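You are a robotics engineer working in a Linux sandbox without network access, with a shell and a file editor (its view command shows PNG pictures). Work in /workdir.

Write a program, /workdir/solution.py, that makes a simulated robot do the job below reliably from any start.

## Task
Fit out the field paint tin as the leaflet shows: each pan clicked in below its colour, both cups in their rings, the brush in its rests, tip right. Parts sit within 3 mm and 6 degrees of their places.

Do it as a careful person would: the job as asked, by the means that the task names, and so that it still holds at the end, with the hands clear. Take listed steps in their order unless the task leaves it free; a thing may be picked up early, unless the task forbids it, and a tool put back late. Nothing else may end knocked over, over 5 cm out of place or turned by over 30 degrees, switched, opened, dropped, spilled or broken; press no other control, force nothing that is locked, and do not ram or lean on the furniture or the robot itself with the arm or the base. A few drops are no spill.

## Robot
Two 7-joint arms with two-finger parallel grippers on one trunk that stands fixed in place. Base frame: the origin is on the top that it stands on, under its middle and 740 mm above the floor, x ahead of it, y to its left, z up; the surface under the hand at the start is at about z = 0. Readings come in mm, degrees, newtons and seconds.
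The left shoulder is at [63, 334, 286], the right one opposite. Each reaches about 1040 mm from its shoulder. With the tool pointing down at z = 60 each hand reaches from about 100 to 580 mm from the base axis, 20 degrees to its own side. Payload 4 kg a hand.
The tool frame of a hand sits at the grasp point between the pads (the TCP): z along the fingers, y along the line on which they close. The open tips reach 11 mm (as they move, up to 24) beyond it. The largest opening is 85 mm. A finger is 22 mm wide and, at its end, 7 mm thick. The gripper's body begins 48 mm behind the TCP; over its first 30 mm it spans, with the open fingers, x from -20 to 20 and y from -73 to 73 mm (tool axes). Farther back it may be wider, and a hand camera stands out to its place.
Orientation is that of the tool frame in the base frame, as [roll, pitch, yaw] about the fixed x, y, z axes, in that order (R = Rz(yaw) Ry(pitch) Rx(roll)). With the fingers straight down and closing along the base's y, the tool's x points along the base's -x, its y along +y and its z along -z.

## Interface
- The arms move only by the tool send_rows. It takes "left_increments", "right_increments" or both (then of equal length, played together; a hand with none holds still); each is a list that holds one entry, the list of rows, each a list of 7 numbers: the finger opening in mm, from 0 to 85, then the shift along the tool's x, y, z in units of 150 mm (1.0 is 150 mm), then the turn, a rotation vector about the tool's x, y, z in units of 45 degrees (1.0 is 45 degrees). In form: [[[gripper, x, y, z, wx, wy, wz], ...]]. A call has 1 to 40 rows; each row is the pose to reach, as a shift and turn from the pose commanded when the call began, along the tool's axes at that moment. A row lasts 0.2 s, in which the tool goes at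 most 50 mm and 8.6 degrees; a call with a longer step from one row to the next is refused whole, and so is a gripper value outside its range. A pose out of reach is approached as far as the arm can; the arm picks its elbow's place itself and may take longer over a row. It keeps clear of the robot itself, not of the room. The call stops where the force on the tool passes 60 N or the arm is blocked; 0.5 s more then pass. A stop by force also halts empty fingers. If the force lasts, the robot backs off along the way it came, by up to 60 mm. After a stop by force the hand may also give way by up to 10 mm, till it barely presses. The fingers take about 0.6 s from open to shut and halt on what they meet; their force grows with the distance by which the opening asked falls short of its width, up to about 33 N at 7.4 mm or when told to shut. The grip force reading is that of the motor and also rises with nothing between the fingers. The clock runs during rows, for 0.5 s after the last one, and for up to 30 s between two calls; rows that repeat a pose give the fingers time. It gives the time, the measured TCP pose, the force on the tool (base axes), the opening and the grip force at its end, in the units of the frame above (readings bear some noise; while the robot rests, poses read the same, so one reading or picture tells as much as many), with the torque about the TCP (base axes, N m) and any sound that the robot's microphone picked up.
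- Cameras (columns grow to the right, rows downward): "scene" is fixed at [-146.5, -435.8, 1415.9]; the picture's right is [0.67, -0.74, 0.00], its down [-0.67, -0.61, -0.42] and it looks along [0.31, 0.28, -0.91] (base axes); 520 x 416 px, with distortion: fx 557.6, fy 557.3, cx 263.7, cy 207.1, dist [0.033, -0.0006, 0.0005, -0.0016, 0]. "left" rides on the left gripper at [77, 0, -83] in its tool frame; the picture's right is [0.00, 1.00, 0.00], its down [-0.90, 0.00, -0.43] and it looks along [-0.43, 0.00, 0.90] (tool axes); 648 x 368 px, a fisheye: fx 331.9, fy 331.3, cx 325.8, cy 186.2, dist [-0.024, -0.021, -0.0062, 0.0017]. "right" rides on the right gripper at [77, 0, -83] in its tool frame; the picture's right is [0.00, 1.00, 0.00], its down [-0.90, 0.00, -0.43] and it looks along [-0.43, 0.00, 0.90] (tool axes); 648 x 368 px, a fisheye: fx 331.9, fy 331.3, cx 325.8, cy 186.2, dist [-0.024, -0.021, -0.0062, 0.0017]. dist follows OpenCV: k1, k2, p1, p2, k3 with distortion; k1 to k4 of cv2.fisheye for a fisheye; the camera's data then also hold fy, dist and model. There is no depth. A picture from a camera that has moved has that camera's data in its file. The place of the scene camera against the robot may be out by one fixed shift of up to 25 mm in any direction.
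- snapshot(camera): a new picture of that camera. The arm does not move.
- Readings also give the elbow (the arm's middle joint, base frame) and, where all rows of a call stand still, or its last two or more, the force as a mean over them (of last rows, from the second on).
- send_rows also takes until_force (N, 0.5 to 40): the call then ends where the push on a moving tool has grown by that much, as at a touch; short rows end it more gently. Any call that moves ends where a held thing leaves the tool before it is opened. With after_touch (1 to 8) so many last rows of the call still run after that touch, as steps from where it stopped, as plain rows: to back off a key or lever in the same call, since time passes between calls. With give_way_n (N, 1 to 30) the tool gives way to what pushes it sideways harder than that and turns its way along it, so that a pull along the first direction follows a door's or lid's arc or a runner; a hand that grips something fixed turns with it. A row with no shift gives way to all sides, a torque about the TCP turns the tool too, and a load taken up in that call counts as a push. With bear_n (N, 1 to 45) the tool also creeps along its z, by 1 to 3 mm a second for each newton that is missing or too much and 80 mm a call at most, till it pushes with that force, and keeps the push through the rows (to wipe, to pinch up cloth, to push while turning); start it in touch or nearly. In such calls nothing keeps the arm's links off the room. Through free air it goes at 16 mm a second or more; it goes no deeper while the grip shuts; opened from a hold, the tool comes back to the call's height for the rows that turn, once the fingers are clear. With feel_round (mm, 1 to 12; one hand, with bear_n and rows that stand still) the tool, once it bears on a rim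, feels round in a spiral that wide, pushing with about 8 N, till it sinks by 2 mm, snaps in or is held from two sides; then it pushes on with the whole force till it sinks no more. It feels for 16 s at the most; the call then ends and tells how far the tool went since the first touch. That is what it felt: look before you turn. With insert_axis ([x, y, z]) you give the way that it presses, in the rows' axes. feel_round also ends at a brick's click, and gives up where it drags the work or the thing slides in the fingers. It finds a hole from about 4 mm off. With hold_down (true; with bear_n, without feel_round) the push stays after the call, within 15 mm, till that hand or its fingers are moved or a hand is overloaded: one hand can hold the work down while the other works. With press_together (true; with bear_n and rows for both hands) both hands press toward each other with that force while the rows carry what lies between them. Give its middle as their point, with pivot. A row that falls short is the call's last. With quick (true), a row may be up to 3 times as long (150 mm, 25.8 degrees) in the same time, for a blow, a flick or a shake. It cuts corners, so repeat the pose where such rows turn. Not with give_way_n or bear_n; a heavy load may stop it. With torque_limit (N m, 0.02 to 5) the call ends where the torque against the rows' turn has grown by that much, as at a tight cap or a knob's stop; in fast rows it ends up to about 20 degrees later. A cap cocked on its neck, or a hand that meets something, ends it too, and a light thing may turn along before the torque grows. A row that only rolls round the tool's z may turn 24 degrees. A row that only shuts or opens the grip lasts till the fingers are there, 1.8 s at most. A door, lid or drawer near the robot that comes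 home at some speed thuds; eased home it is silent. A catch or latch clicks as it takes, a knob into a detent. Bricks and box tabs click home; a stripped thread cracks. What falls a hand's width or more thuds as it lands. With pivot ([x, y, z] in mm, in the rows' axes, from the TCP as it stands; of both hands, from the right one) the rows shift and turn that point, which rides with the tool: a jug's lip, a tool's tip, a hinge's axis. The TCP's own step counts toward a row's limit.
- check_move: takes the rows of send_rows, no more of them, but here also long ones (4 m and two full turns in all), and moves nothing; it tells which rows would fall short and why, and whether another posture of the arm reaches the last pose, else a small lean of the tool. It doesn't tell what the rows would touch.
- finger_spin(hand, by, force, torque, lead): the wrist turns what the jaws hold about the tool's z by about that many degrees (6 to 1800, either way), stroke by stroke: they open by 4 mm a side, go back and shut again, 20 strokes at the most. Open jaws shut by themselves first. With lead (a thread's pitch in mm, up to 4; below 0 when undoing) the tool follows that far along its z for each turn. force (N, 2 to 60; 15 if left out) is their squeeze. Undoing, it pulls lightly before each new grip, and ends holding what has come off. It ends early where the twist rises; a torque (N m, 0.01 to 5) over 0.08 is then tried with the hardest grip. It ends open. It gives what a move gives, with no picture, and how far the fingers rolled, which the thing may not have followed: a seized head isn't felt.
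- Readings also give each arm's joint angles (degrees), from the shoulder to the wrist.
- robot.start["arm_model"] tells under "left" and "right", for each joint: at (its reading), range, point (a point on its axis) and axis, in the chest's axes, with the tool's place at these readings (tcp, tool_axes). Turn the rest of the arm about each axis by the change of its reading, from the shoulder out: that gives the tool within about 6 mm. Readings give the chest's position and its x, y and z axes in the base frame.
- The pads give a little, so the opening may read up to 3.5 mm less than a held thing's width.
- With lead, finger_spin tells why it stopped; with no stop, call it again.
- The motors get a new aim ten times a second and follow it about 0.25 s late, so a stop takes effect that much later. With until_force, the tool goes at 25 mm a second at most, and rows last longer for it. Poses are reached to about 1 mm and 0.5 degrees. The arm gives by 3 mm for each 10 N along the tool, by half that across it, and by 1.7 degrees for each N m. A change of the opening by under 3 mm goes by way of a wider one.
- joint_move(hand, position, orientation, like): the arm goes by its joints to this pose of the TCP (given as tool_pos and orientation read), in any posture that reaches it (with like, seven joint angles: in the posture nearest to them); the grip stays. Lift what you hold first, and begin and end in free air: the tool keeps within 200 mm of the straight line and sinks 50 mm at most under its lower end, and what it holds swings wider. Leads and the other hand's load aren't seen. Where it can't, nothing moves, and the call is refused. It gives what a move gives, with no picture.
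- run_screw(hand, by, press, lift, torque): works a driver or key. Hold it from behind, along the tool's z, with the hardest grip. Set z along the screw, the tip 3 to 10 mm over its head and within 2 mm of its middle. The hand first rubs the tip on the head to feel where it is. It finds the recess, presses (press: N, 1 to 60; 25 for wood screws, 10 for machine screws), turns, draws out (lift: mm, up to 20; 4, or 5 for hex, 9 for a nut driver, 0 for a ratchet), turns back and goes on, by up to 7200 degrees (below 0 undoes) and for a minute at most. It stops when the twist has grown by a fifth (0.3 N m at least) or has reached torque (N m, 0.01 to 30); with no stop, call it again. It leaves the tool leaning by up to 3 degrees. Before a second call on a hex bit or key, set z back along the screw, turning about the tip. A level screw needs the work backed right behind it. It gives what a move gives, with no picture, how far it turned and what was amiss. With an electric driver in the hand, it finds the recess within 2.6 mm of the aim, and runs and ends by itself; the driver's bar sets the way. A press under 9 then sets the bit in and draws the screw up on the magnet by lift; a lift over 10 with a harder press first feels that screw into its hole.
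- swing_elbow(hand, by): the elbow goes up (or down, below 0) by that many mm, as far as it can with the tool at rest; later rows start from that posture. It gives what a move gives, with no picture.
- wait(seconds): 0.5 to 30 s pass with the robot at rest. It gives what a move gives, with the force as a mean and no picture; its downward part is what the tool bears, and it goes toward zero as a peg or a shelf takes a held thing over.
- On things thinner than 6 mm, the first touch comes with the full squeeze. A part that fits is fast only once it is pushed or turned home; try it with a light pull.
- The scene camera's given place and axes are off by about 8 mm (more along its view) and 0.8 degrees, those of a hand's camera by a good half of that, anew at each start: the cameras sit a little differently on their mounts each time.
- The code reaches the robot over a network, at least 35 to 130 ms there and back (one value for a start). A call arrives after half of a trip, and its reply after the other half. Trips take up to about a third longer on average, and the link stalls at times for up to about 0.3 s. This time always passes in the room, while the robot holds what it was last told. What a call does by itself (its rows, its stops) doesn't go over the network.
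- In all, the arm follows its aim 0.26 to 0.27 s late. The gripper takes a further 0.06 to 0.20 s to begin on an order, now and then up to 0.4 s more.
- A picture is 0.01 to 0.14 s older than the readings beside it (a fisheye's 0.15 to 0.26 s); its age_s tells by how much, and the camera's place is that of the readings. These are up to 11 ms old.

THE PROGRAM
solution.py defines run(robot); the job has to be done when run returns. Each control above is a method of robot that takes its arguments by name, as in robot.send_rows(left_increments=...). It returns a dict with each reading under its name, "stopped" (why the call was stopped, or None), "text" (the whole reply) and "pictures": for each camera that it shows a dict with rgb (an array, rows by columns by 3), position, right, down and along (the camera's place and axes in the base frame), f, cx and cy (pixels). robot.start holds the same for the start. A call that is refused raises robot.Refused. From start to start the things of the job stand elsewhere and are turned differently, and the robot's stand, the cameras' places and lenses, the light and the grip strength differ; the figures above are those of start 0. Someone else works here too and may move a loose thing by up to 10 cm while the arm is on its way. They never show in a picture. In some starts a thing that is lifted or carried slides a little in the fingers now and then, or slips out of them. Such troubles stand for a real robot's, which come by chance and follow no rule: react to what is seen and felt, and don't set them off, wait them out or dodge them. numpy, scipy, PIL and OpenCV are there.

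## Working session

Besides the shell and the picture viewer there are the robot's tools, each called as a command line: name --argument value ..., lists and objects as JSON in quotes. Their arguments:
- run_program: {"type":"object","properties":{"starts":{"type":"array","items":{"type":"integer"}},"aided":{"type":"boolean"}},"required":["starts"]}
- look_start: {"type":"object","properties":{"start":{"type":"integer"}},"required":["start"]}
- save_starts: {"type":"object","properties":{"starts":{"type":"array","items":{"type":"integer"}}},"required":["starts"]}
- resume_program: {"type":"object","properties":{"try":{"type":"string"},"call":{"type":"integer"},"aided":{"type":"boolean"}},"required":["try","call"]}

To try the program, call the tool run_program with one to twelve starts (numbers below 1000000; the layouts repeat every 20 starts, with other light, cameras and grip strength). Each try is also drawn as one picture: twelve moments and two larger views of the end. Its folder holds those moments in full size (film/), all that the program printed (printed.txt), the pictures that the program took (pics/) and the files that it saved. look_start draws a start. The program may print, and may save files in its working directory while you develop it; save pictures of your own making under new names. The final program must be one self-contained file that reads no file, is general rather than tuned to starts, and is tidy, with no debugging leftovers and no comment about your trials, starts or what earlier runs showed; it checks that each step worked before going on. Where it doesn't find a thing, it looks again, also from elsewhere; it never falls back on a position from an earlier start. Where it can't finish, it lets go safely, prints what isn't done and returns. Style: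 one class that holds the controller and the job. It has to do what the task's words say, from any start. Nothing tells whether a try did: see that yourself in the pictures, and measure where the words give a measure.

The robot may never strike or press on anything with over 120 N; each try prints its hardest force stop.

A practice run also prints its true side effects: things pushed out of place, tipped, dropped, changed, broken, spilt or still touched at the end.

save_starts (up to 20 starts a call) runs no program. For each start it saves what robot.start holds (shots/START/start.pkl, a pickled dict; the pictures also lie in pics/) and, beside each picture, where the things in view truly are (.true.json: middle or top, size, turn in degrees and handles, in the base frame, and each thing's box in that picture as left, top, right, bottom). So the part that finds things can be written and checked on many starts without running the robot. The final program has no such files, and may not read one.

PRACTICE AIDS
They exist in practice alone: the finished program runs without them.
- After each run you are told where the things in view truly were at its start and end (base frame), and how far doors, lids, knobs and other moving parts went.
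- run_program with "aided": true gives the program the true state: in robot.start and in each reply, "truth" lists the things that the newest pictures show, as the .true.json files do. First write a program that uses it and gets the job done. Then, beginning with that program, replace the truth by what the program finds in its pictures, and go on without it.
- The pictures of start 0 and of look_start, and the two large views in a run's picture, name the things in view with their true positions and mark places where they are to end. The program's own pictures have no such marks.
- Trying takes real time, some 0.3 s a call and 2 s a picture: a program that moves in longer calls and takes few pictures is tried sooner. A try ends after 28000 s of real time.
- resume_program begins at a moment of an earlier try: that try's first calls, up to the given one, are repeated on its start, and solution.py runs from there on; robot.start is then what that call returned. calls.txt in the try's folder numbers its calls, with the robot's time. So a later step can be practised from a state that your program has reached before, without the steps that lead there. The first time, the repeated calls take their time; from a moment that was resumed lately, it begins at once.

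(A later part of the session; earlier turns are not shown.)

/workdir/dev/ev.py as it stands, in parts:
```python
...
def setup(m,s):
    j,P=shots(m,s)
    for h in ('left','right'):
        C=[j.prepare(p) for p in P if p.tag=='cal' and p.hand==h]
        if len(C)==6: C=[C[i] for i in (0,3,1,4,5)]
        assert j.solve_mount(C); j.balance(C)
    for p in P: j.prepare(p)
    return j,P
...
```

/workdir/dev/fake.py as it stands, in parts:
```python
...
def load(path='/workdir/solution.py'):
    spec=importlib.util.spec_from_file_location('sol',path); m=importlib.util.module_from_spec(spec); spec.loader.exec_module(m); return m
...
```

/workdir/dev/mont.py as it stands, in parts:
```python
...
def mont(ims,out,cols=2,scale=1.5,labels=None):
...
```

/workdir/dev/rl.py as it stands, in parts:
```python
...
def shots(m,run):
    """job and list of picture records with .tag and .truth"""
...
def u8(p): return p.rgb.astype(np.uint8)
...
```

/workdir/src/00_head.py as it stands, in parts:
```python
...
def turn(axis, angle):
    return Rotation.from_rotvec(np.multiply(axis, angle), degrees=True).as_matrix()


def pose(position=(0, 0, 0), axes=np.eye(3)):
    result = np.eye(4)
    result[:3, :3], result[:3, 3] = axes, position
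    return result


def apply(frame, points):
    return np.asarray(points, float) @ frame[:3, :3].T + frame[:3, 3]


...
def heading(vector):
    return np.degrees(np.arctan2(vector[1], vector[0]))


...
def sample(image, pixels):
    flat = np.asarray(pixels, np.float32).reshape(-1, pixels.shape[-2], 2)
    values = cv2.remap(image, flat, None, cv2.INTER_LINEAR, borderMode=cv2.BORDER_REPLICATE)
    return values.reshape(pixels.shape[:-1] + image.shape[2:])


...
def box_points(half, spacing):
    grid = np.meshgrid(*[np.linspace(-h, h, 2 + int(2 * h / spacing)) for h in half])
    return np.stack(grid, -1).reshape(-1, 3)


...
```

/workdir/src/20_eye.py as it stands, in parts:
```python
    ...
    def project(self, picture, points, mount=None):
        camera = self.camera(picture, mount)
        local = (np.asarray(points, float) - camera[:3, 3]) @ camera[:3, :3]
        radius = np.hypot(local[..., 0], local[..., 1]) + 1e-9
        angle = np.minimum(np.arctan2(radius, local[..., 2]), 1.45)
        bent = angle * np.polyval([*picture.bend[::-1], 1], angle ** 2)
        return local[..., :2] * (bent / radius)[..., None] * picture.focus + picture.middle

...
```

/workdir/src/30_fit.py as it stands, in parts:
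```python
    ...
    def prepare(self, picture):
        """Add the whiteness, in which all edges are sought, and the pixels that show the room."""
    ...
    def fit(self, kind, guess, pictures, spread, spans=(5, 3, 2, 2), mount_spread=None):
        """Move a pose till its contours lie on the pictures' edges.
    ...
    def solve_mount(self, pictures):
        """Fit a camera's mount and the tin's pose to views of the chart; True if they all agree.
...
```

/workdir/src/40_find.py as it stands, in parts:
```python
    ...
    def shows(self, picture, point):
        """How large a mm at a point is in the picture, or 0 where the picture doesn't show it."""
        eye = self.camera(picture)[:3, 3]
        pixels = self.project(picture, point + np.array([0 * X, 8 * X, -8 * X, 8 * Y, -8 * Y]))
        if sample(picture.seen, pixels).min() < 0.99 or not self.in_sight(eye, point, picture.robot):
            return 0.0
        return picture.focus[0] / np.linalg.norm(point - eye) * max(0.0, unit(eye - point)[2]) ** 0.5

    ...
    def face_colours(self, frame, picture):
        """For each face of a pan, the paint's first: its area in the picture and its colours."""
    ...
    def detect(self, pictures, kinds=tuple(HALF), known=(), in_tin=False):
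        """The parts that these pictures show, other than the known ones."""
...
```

View /workdir/view/a.png

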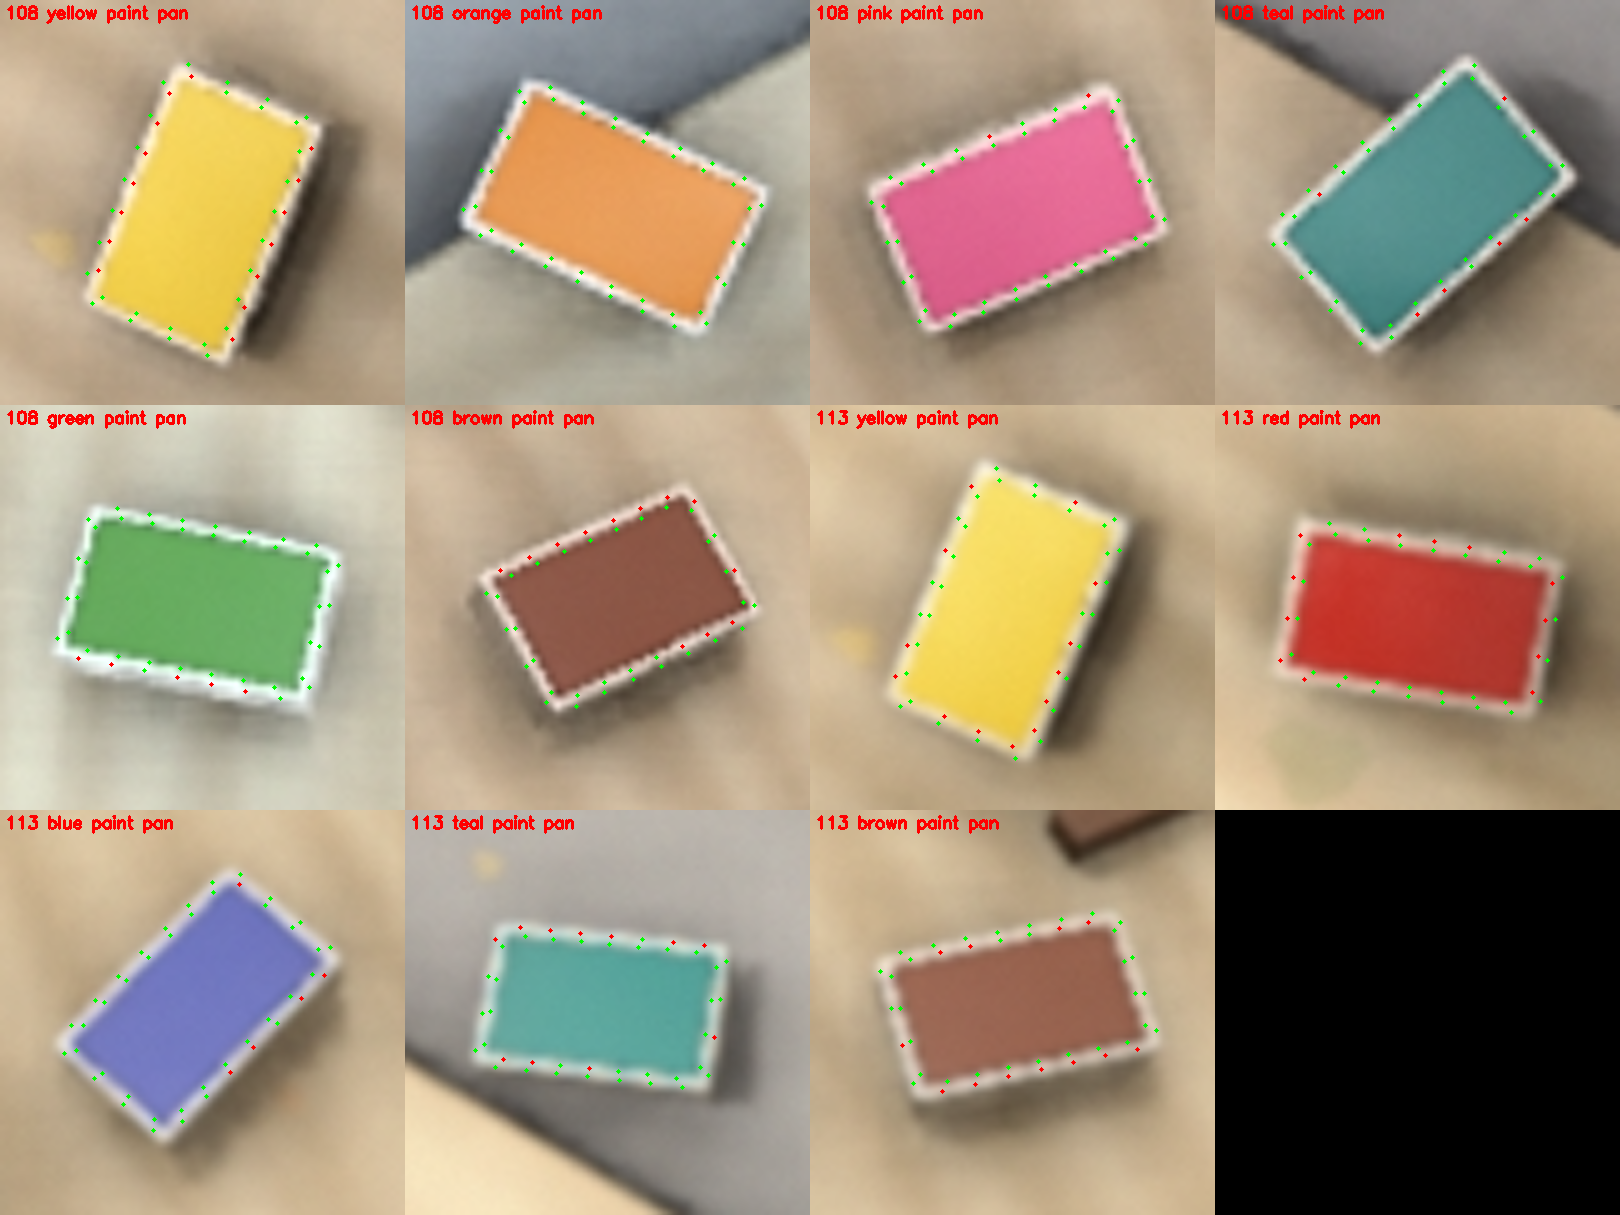

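```bash
cd /workdir; cat > dev/t_prof.py <<'E'
from ev import *
import cProfile,pstats
m=load()
j,P=setup(m,119)
cProfile.run("F=j.detect([p for p in P if p.tag=='survey'])",'/tmp/prof')
pstats.Stats('/tmp/prof').sort_stats('cumtime').print_stats(22)
E
python3 dev/t_prof.py | cut -c1-150 | tail -28
python3 - <<'E'
import pickle
L=pickle.load(open('/workdir/dev/layouts.pkl','rb'))
for k in range(20):
    d=L[k]; print(k,[(n[:12],d[n]['centre'],d[n]['yaw']) for n in d if 'board' in n or n=='field paint tin'])
print(L[7]['teal paint pan']); print(L[7].keys())
E
```

```text
   Ordered by: cumulative time
   List reduced from 269 to 22 due to restriction <22>

   ncalls  tottime  percall  cumtime  percall filename:lineno(function)
        1    0.000    0.000  100.677  100.677 {built-in method builtins.exec}
        1    0.000    0.000  100.677  100.677 <string>:1(<module>)
        1    0.011    0.011  100.677  100.677 /workdir/solution.py:858(detect)
      291    0.210    0.001   99.689    0.343 /workdir/solution.py:823(search)
      594    0.040    0.000   74.074    0.125 {built-in method builtins.sum}
     1535    0.223    0.000   74.011    0.048 /workdir/solution.py:840(<genexpr>)
     1043   19.818    0.019   73.789    0.071 /workdir/solution.py:773(rough_scores)
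    31783    3.817    0.000   56.293    0.002 /workdir/solution.py:603(expected_edges)
    72768   24.300    0.000   29.253    0.000 /workdir/solution.py:490(project)
13703/1031    0.011    0.000   24.064    0.023 {built-in method builtins.max}
     3189    0.005    0.000   24.056    0.008 /workdir/solution.py:850(<genexpr>)
     2898    0.069    0.000   24.051    0.008 /workdir/solution.py:810(judge)
    31783    7.655    0.000   17.737    0.001 /workdir/solution.py:564(contours)
     2898    0.901    0.000   15.517    0.005 /workdir/solution.py:632(fit)
    30740    1.931    0.000   13.931    0.000 /workdir/solution.py:612(find_edges)
    36184    0.052    0.000   11.282    0.000 /workdir/solution.py:647(<genexpr>)
   589259    9.908    0.000    9.908    0.000 {method 'reduce' of 'numpy.ufunc' objects}
  2475162    5.046    0.000    5.046    0.000 {method 'take' of 'numpy.ndarray' objects}
   110065    1.035    0.000    4.552    0.000 /workdir/solution.py:74(unit)
      996    0.048    0.000    3.413    0.003 /workdir/solution.py:800(colour_evidence)
   120904    0.060    0.000    3.286    0.000 {method 'sum' of 'numpy.ndarray' objects}


0 [('drawing boar', [345.0, -130.0, 15.0], -90.0), ('field paint ', [305.0, -130.0, 26.0], -90.0)]
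1 [('drawing boar', [345.0, -180.0, 15.0], -90.0), ('field paint ', [305.0, -180.0, 26.0], -90.0)]
2 [('drawing boar', [295.0, -80.0, 15.0], -90.0), ('field paint ', [255.0, -80.0, 26.0], -90.0)]
3 [('drawing boar', [345.0, -130.0, 15.0], -90.0), ('field paint ', [305.0, -130.0, 26.0], -90.0)]
4 [('field paint ', [305.0, -130.0, 26.0], -90.0), ('drawing boar', [345.0, -130.0, 15.0], -90.0)]
5 [('field paint ', [305.0, -80.0, 26.0], -90.0), ('drawing boar', [345.0, -80.0, 15.0], -90.0)]
6 [('field paint ', [305.0, -180.0, 26.0], -90.0), ('drawing boar', [345.0, -180.0, 15.0], -90.0)]
7 [('drawing boar', [295.0, -130.0, 15.0], -90.0), ('field paint ', [255.0, -130.0, 26.0], -90.0)]
8 [('field paint ', [305.0, -30.0, 26.0], -90.0), ('drawing boar', [345.0, -30.0, 15.0], -90.0)]
9 [('field paint ', [255.0, -180.0, 26.0], -90.0), ('drawing boar', [295.0, -180.0, 15.0], -90.0)]
10 [('field paint ', [305.0, -130.0, 26.0], -90.0), ('drawing boar', [345.0, -130.0, 15.0], -90.0)]
11 [('drawing boar', [295.0, -180.0, 15.0], -90.0), ('field paint ', [255.0, -180.0, 26.0], -90.0)]
12 [('field paint ', [305.0, -130.0, 26.0], -90.0), ('drawing boar', [345.0, -130.0, 15.0], -90.0)]
13 [('field paint ', [305.0, -130.0, 26.0], -90.0), ('drawing boar', [345.0, -130.0, 15.0], -90.0)]
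14 [('field paint ', [255.0, -180.0, 26.0], -90.0), ('drawing boar', [295.0, -180.0, 15.0], -90.0)]
15 [('field paint ', [305.0, -80.0, 26.0], -90.0), ('drawing boar', [345.0, -80.0, 15.0], -90.0)]
16 [('field paint ', [255.0, -130.0, 26.0], -90.0), ('drawing boar', [295.0, -130.0, 15.0], -90.0)]
17 [('field paint ', [305.0, -80.0, 26.0], -90.0), ('drawing boar', [345.0, -80.0, 15.0], -90.0)]
18 [('drawing boar', [295.0, -180.0, 15.0], -90.0), ('field paint ', [255.0, -180.0, 26.0], -90.0)]
19 [('drawing boar', [295.0, -80.0, 15.0], -90.0), ('field paint ', [255.0, -80.0, 26.0], -90.0)]
{'name': 'teal paint pan', 'centre': [118.0, 72.0, 11.0], 'size': [22.0, 36.0, 14.0], 'yaw': 11.0, 'tilt': 90, 'foot_top_z': [0.0, 22.0], 'box': [209, -33, 241, -15]}
dict_keys(['water cup 382 51', 'water cup 410 -400', 'pocket brush', 'yellow paint pan', 'orange paint pan', 'red paint pan', 'pink paint pan', 'purple paint pan', 'blue paint pan', 'teal paint pan', 'green paint pan', 'brown paint pan', 'field paint tin lid', 'drawing board', 'field paint tin', 'paint tin leaflet'])
```

```bash
cd /workdir; cat > dev/t_col.py <<'E'
from ev import *
m=load()
names='yellow orange red pink purple blue teal green brown'.split()
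D={}
for s in (102,107,108,113,114,119):
    j,P=setup(m,s); S=[p for p in P if p.tag=='survey']
    T={t['name']:t for p in P[:8] for t in p.truth}
    print(s,j.tin[:3,3],m.heading(j.tin[:3,0]))
    for k,n in enumerate(names):
        t=T.get(n+' paint pan')
        if not t or t['tilt']: continue
        V=[p for p in S if j.shows(p,np.array(t['centre']))>.9]
        if not V: continue
        f=m.pose(t['centre'],m.turn(m.Z,t['yaw']))
        for p in V[:2]:
            c=np.median(j.face_colours(f,p)[0][1],0)
            C=[q for q in P if q.tag=='cal' and q.hand==p.hand]
            sw=[np.median(m.sample(q.rgb,j.project(q,m.apply(j.tin,m.box_points(np.array([5,6,0]),3)+m.CHART+(-14,(4-k)*26,0)))),0)/j.white[p.hand] for q in (C[0],C[1])]
            D.setdefault(n,[]).append((s,p.hand[0],c.round(),sw[0].round(),sw[1].round()))
for n in names:
    print(n)
    for r in D[n][::2]: print('  ',*r)
E
python3 dev/t_col.py
```

```text
102 [255.31 -80.05  -0.05] -0.0019260208003575828
107 [ 255.05 -130.3     0.24] 0.13967473051065238
108 [304.56 -30.22  -0.17] 0.582063096057826
113 [ 304.16 -130.42    0.02] 0.12730092069757476
114 [ 254.24 -180.35   -0.08] 0.32439711850719594
119 [255.09 -80.01   0.09] 0.23317252267227306
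yellow
   102 l [202. 179.  58.] [233. 216.  64.] [238. 226.  70.]
   107 l [229. 200.  43.] [238. 225.  79.] [250. 246.  96.]
   108 l [231. 209.  86.] [233. 215.  65.] [237. 221.  67.]
   113 l [237. 212.  94.] [247. 239.  93.] [228. 218.  81.]
   114 l [232. 210.  85.] [252. 235.  74.] [251. 235.  76.]
   119 l [210. 188.  73.] [211. 192.  46.] [218. 200.  46.]
orange
   102 r [241. 183. 110.] [241. 169.  72.] [214. 136.  55.]
   108 r [242. 154.  84.] [258. 170.  76.] [180. 109.  41.]
   114 r [216. 130.  56.] [243. 160.  71.] [218. 138.  54.]
red
   102 l [144.  40.  34.] [220.  81.  74.] [230.  79.  70.]
   113 l [180.  53.  47.] [245.  97.  89.] [223.  80.  70.]
   119 l [162.  49.  45.] [196.  69.  64.] [200.  66.  60.]
pink
   102 l [224. 106. 158.] [236. 130. 181.] [238. 130. 184.]
   107 l [236. 117. 170.] [242. 143. 193.] [241. 127. 179.]
   108 l [232. 112. 166.] [235. 132. 183.] [239. 131. 185.]
   113 l [241. 119. 169.] [248. 153. 203.] [231. 132. 179.]
   114 l [231. 111. 162.] [254. 146. 201.] [234. 120. 174.]
   119 l [198.  94. 138.] [213. 110. 158.] [212. 108. 156.]
purple
   102 r [111.  80. 151.] [144. 103. 188.] [133.  94. 174.]
   107 r [117.  84. 158.] [161. 117. 209.] [144. 103. 188.]
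   108 r [117.  87. 158.] [142. 103. 190.] [108.  77. 149.]
   113 r [108.  76. 140.] [134.  95. 168.] [152. 107. 192.]
   114 r [100.  65. 143.] [134.  96. 176.] [132.  93. 174.]
   119 r [ 93.  66. 128.] [117.  84. 157.] [117.  82. 155.]
blue
   102 l [ 64.  80. 179.] [ 87. 106. 210.] [ 90. 110. 213.]
   107 l [ 81.  96. 196.] [ 97. 116. 222.] [ 72.  88. 181.]
   108 l [104. 116. 197.] [ 85. 104. 204.] [ 88. 109. 210.]
   113 l [111. 119. 200.] [104. 121. 228.] [ 96. 112. 209.]
   114 l [112. 125. 215.] [ 96. 118. 230.] [ 75.  94. 192.]
   119 l [ 95. 105. 181.] [ 76.  93. 184.] [ 73.  89. 177.]
teal
   108 l [ 80. 144. 147.] [ 72. 164. 169.] [ 74. 163. 167.]
   113 l [ 41. 116. 114.] [ 90. 187. 188.] [ 84. 172. 173.]
   119 l [ 69. 136. 139.] [ 65. 149. 152.] [ 61. 136. 140.]
green
   102 r [116. 162. 103.] [117. 185.  91.] [108. 172.  82.]
   107 r [126. 172. 112.] [130. 202. 101.] [115. 181.  88.]
   108 r [ 85. 132.  75.] [113. 181.  93.] [108. 176.  89.]
   113 r [ 81. 132.  62.] [106. 162.  78.] [121. 186.  88.]
   114 r [ 92. 144.  76.] [106. 168.  82.] [105. 169.  81.]
   119 r [ 97. 138.  88.] [ 97. 155.  75.] [ 94. 153.  72.]
brown
   102 l [148. 110. 100.] [157. 104.  82.] [135.  86.  68.]
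   107 l [166. 125. 115.] [168. 112.  89.] [143.  94.  74.]
   108 l [151. 112. 103.] [149.  99.  80.] [127.  82.  64.]
   113 l [152. 104.  89.] [175. 115.  89.] [121.  75.  57.]
   114 l [154. 116. 108.] [164. 109.  87.] [135.  89.  71.]
   119 l [136.  99.  92.] [138.  91.  72.] [109.  69.  53.]
```

```bash
cd /workdir; cat > dev/t_v.py <<'E'
from ev import *
m=load()
j,P=setup(m,102)
ims=[]
for p in [p for p in P if p.tag=='cal'][:1]+[p for p in P if p.tag=='survey' and p.hand=='right'][:1]+[p for p in P if p.tag=='cal'][4:5]+[p for p in P if p.tag=='survey' and p.hand=='left'][2:3]:
    ims.append(u8(p))
mont(ims,'/workdir/view/a.png',2,1.5,['']*4)
E
python3 dev/t_v.py
```

```text
(no output)
```

View /workdir/view/a.png

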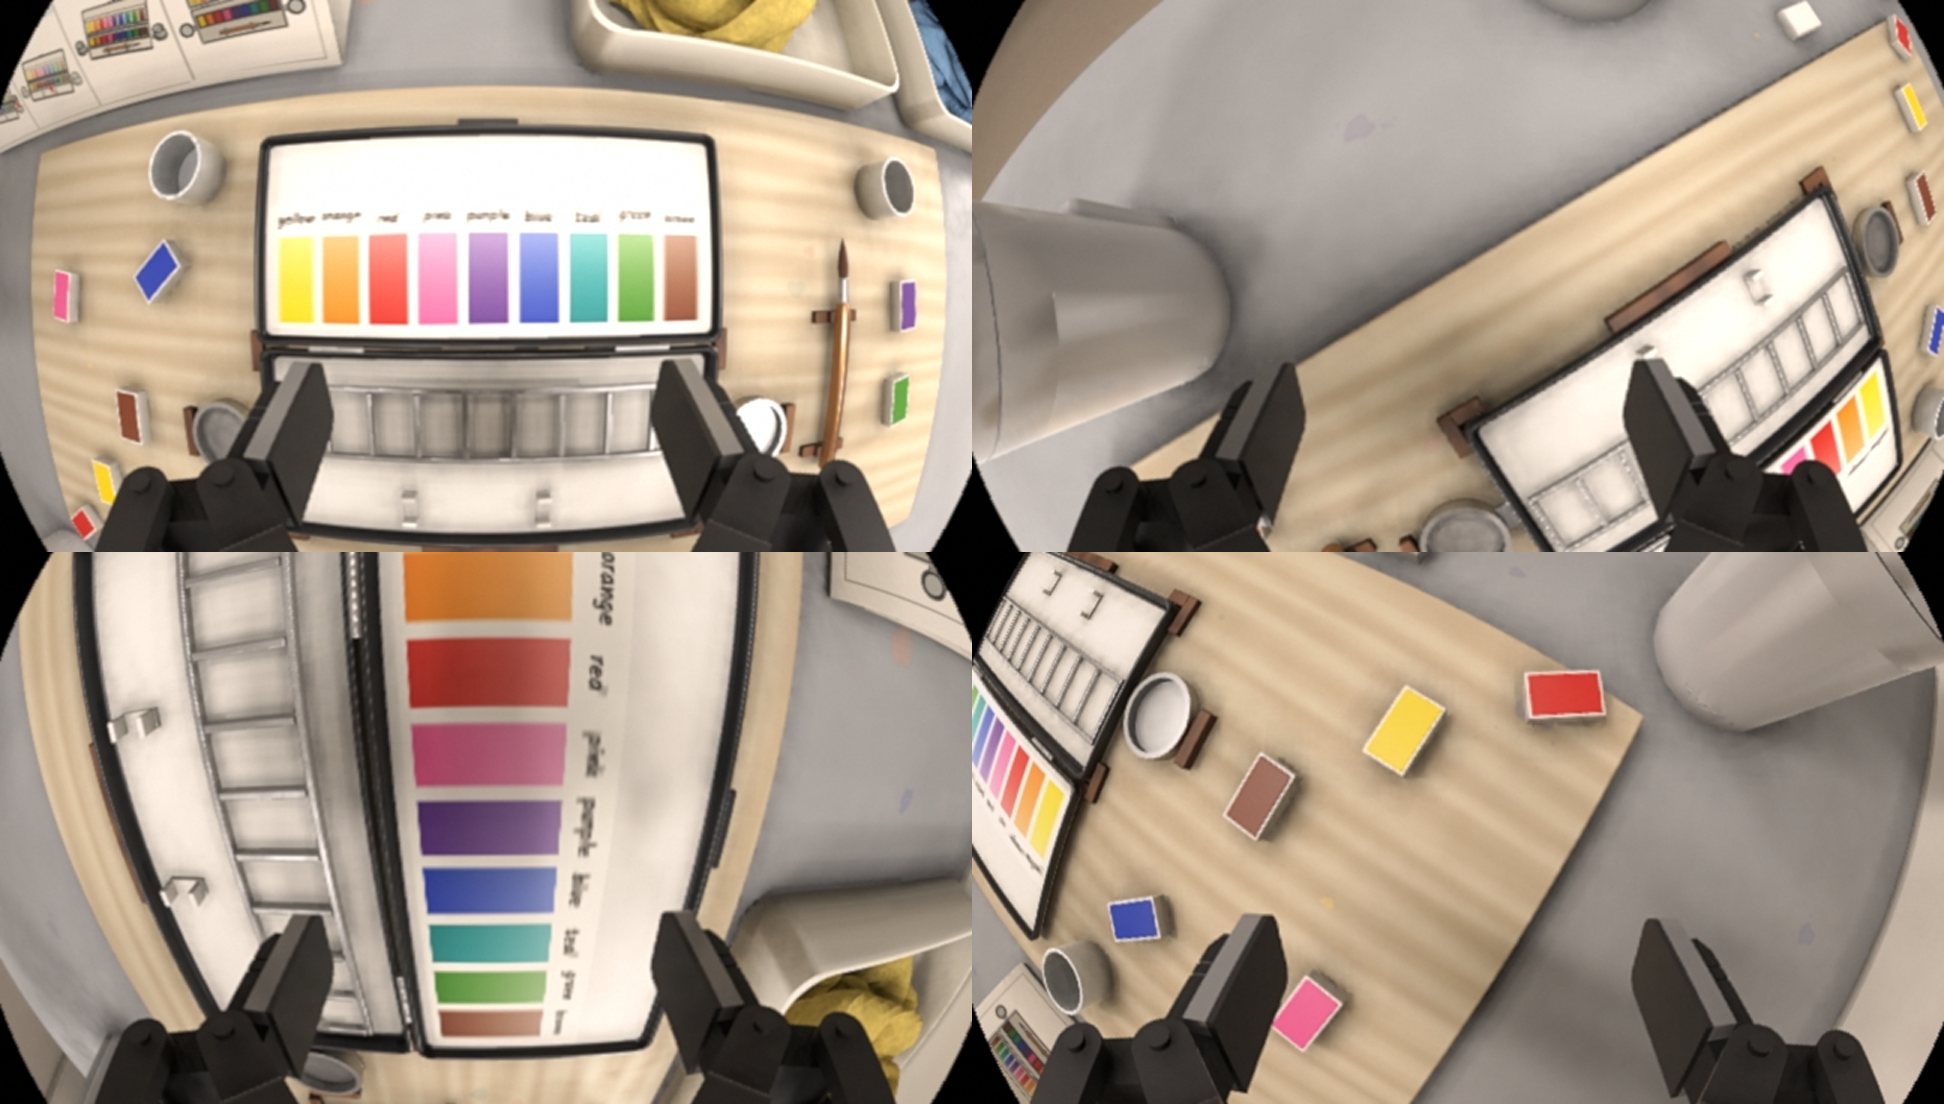

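```bash
cd /workdir; cat > dev/t_cal2.py <<'E'
from ev import *
m=load()
for s in (102,107,108,113,114,119):
    j,P=shots(m,s)
    T={t['name']:t for p in P[:1] for t in p.truth}
    for h in ('left','right'):
        C=[j.prepare(p) for p in P if p.tag=='cal' and p.hand==h]
        S=[j.prepare(p) for p in P if p.tag=='survey' and p.hand==h]
        out=[]
        for name,V in (('c4',[C[i] for i in (0,3,1,4)] if len(C)==6 else C[:4]),('c4+s',None)):
            if V: j.solve_mount(V); V0=V
            else:
                tin=j.fit('tin',j.tin,V0+S,np.diag([20,20,1,.1,.1,3])**2,(4,3,2,2),mount_spread=np.repeat([4,.6],3)); j.tin=tin
            E=[]
            for n,t in T.items():
                if 'paint pan' in n and not t['tilt']:
                    for p in S:
                        if j.shows(p,np.array(t['centre']))>1.2:
                            f=j.fit('pan',m.pose(t['centre'],m.turn(m.Z,t['yaw'])),[p],np.diag((6,6,.1,.5,.5,10))**2); d=(f[:3,3]-t['centre'])[:2]
                            if np.abs(d).max()<3: E.append(d)
            out.append('%s d=%s yaw %5.2f pans %s %.2f'%(name,(j.tin[:3,3]-np.array(T['field paint tin']['centre'])*[1,1,0]).round(1),m.heading(j.tin[:3,0]),np.mean(E,0).round(1),np.sqrt(np.mean(np.square(E)))))
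        print(s,h[0],len(C),' | '.join(out))
E
python3 dev/t_cal2.py
```

```text
102 l 6 c4 d=[0.5 0.1 0.6] yaw  0.12 pans [0.5 0.4] 0.50 | c4+s d=[0.4 0.4 0.5] yaw  0.04 pans [0.6 0.3] 0.50
102 r 6 c4 d=[ 0.2 -0.1 -0.2] yaw -0.01 pans [ 1.  -0.1] 0.74 | c4+s d=[ 0.3 -0.1 -0.1] yaw -0.02 pans [ 0.9 -0.1] 0.69
107 l 6 c4 d=[ 0.5  0.3 -0.1] yaw -0.12 pans [0.6 0.1] 0.43 | c4+s d=[ 0.4  0.1 -0.3] yaw  0.02 pans [ 0.7 -0.1] 0.52
107 r 6 c4 d=[ 0.1 -0.3 -0.2] yaw  0.02 pans [ 0.8 -0. ] 0.58 | c4+s d=[ 0.1 -0.1 -0.1] yaw -0.05 pans [ 0.7 -0. ] 0.55
108 l 6 c4 d=[-1.  -0.7  0.7] yaw  0.82 pans [-0.3  0.3] 0.71 | c4+s d=[-1.   0.7  0.7] yaw  0.01 pans [-0.4  0.5] 0.45
108 r 6 c4 d=[-0.4 -0.2  0.1] yaw  0.64 pans [-0.2  0.8] 0.82 | c4+s d=[-0.4  0.8  0.1] yaw  0.04 pans [-0.1  0.7] 0.50
113 l 6 c4 d=[-0.7  0.1  0.2] yaw -0.40 pans [-0.1 -0.8] 0.70 | c4+s d=[-0.7 -0.6  0.3] yaw -0.03 pans [-0.1 -0.8] 0.56
113 r 6 c4 d=[-0.9 -0.5 -0.2] yaw  0.12 pans [-0.2 -0.2] 0.27 | c4+s d=[-0.9 -0.4 -0.2] yaw  0.06 pans [-0.3 -0.2] 0.27
114 l 6 c4 d=[-0.6 -0.2 -0.3] yaw  0.01 pans [-0.5 -0.3] 0.46 | c4+s d=[-0.7 -0.1 -0.5] yaw  0.04 pans [-0.3 -0.5] 0.47
114 r 6 c4 d=[-0.8 -0.4 -0.4] yaw  0.27 pans [0.1 0.2] 0.36 | c4+s d=[-0.8  0.2 -0.3] yaw -0.02 pans [-0.1  0.2] 0.29
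119 l 6 c4 d=[-0.1  1.1  0. ] yaw -0.13 pans [0.3 0.5] 0.46 | c4+s d=[-0.2  1.1 -0.1] yaw -0.03 pans [0.3 0.5] 0.44
119 r 6 c4 d=[ 0.1  0.  -0.4] yaw  0.09 pans [0.4 0.3] 0.44 | c4+s d=[ 0.1  0.5 -0.3] yaw -0.14 pans [0.3 0.4] 0.44
```

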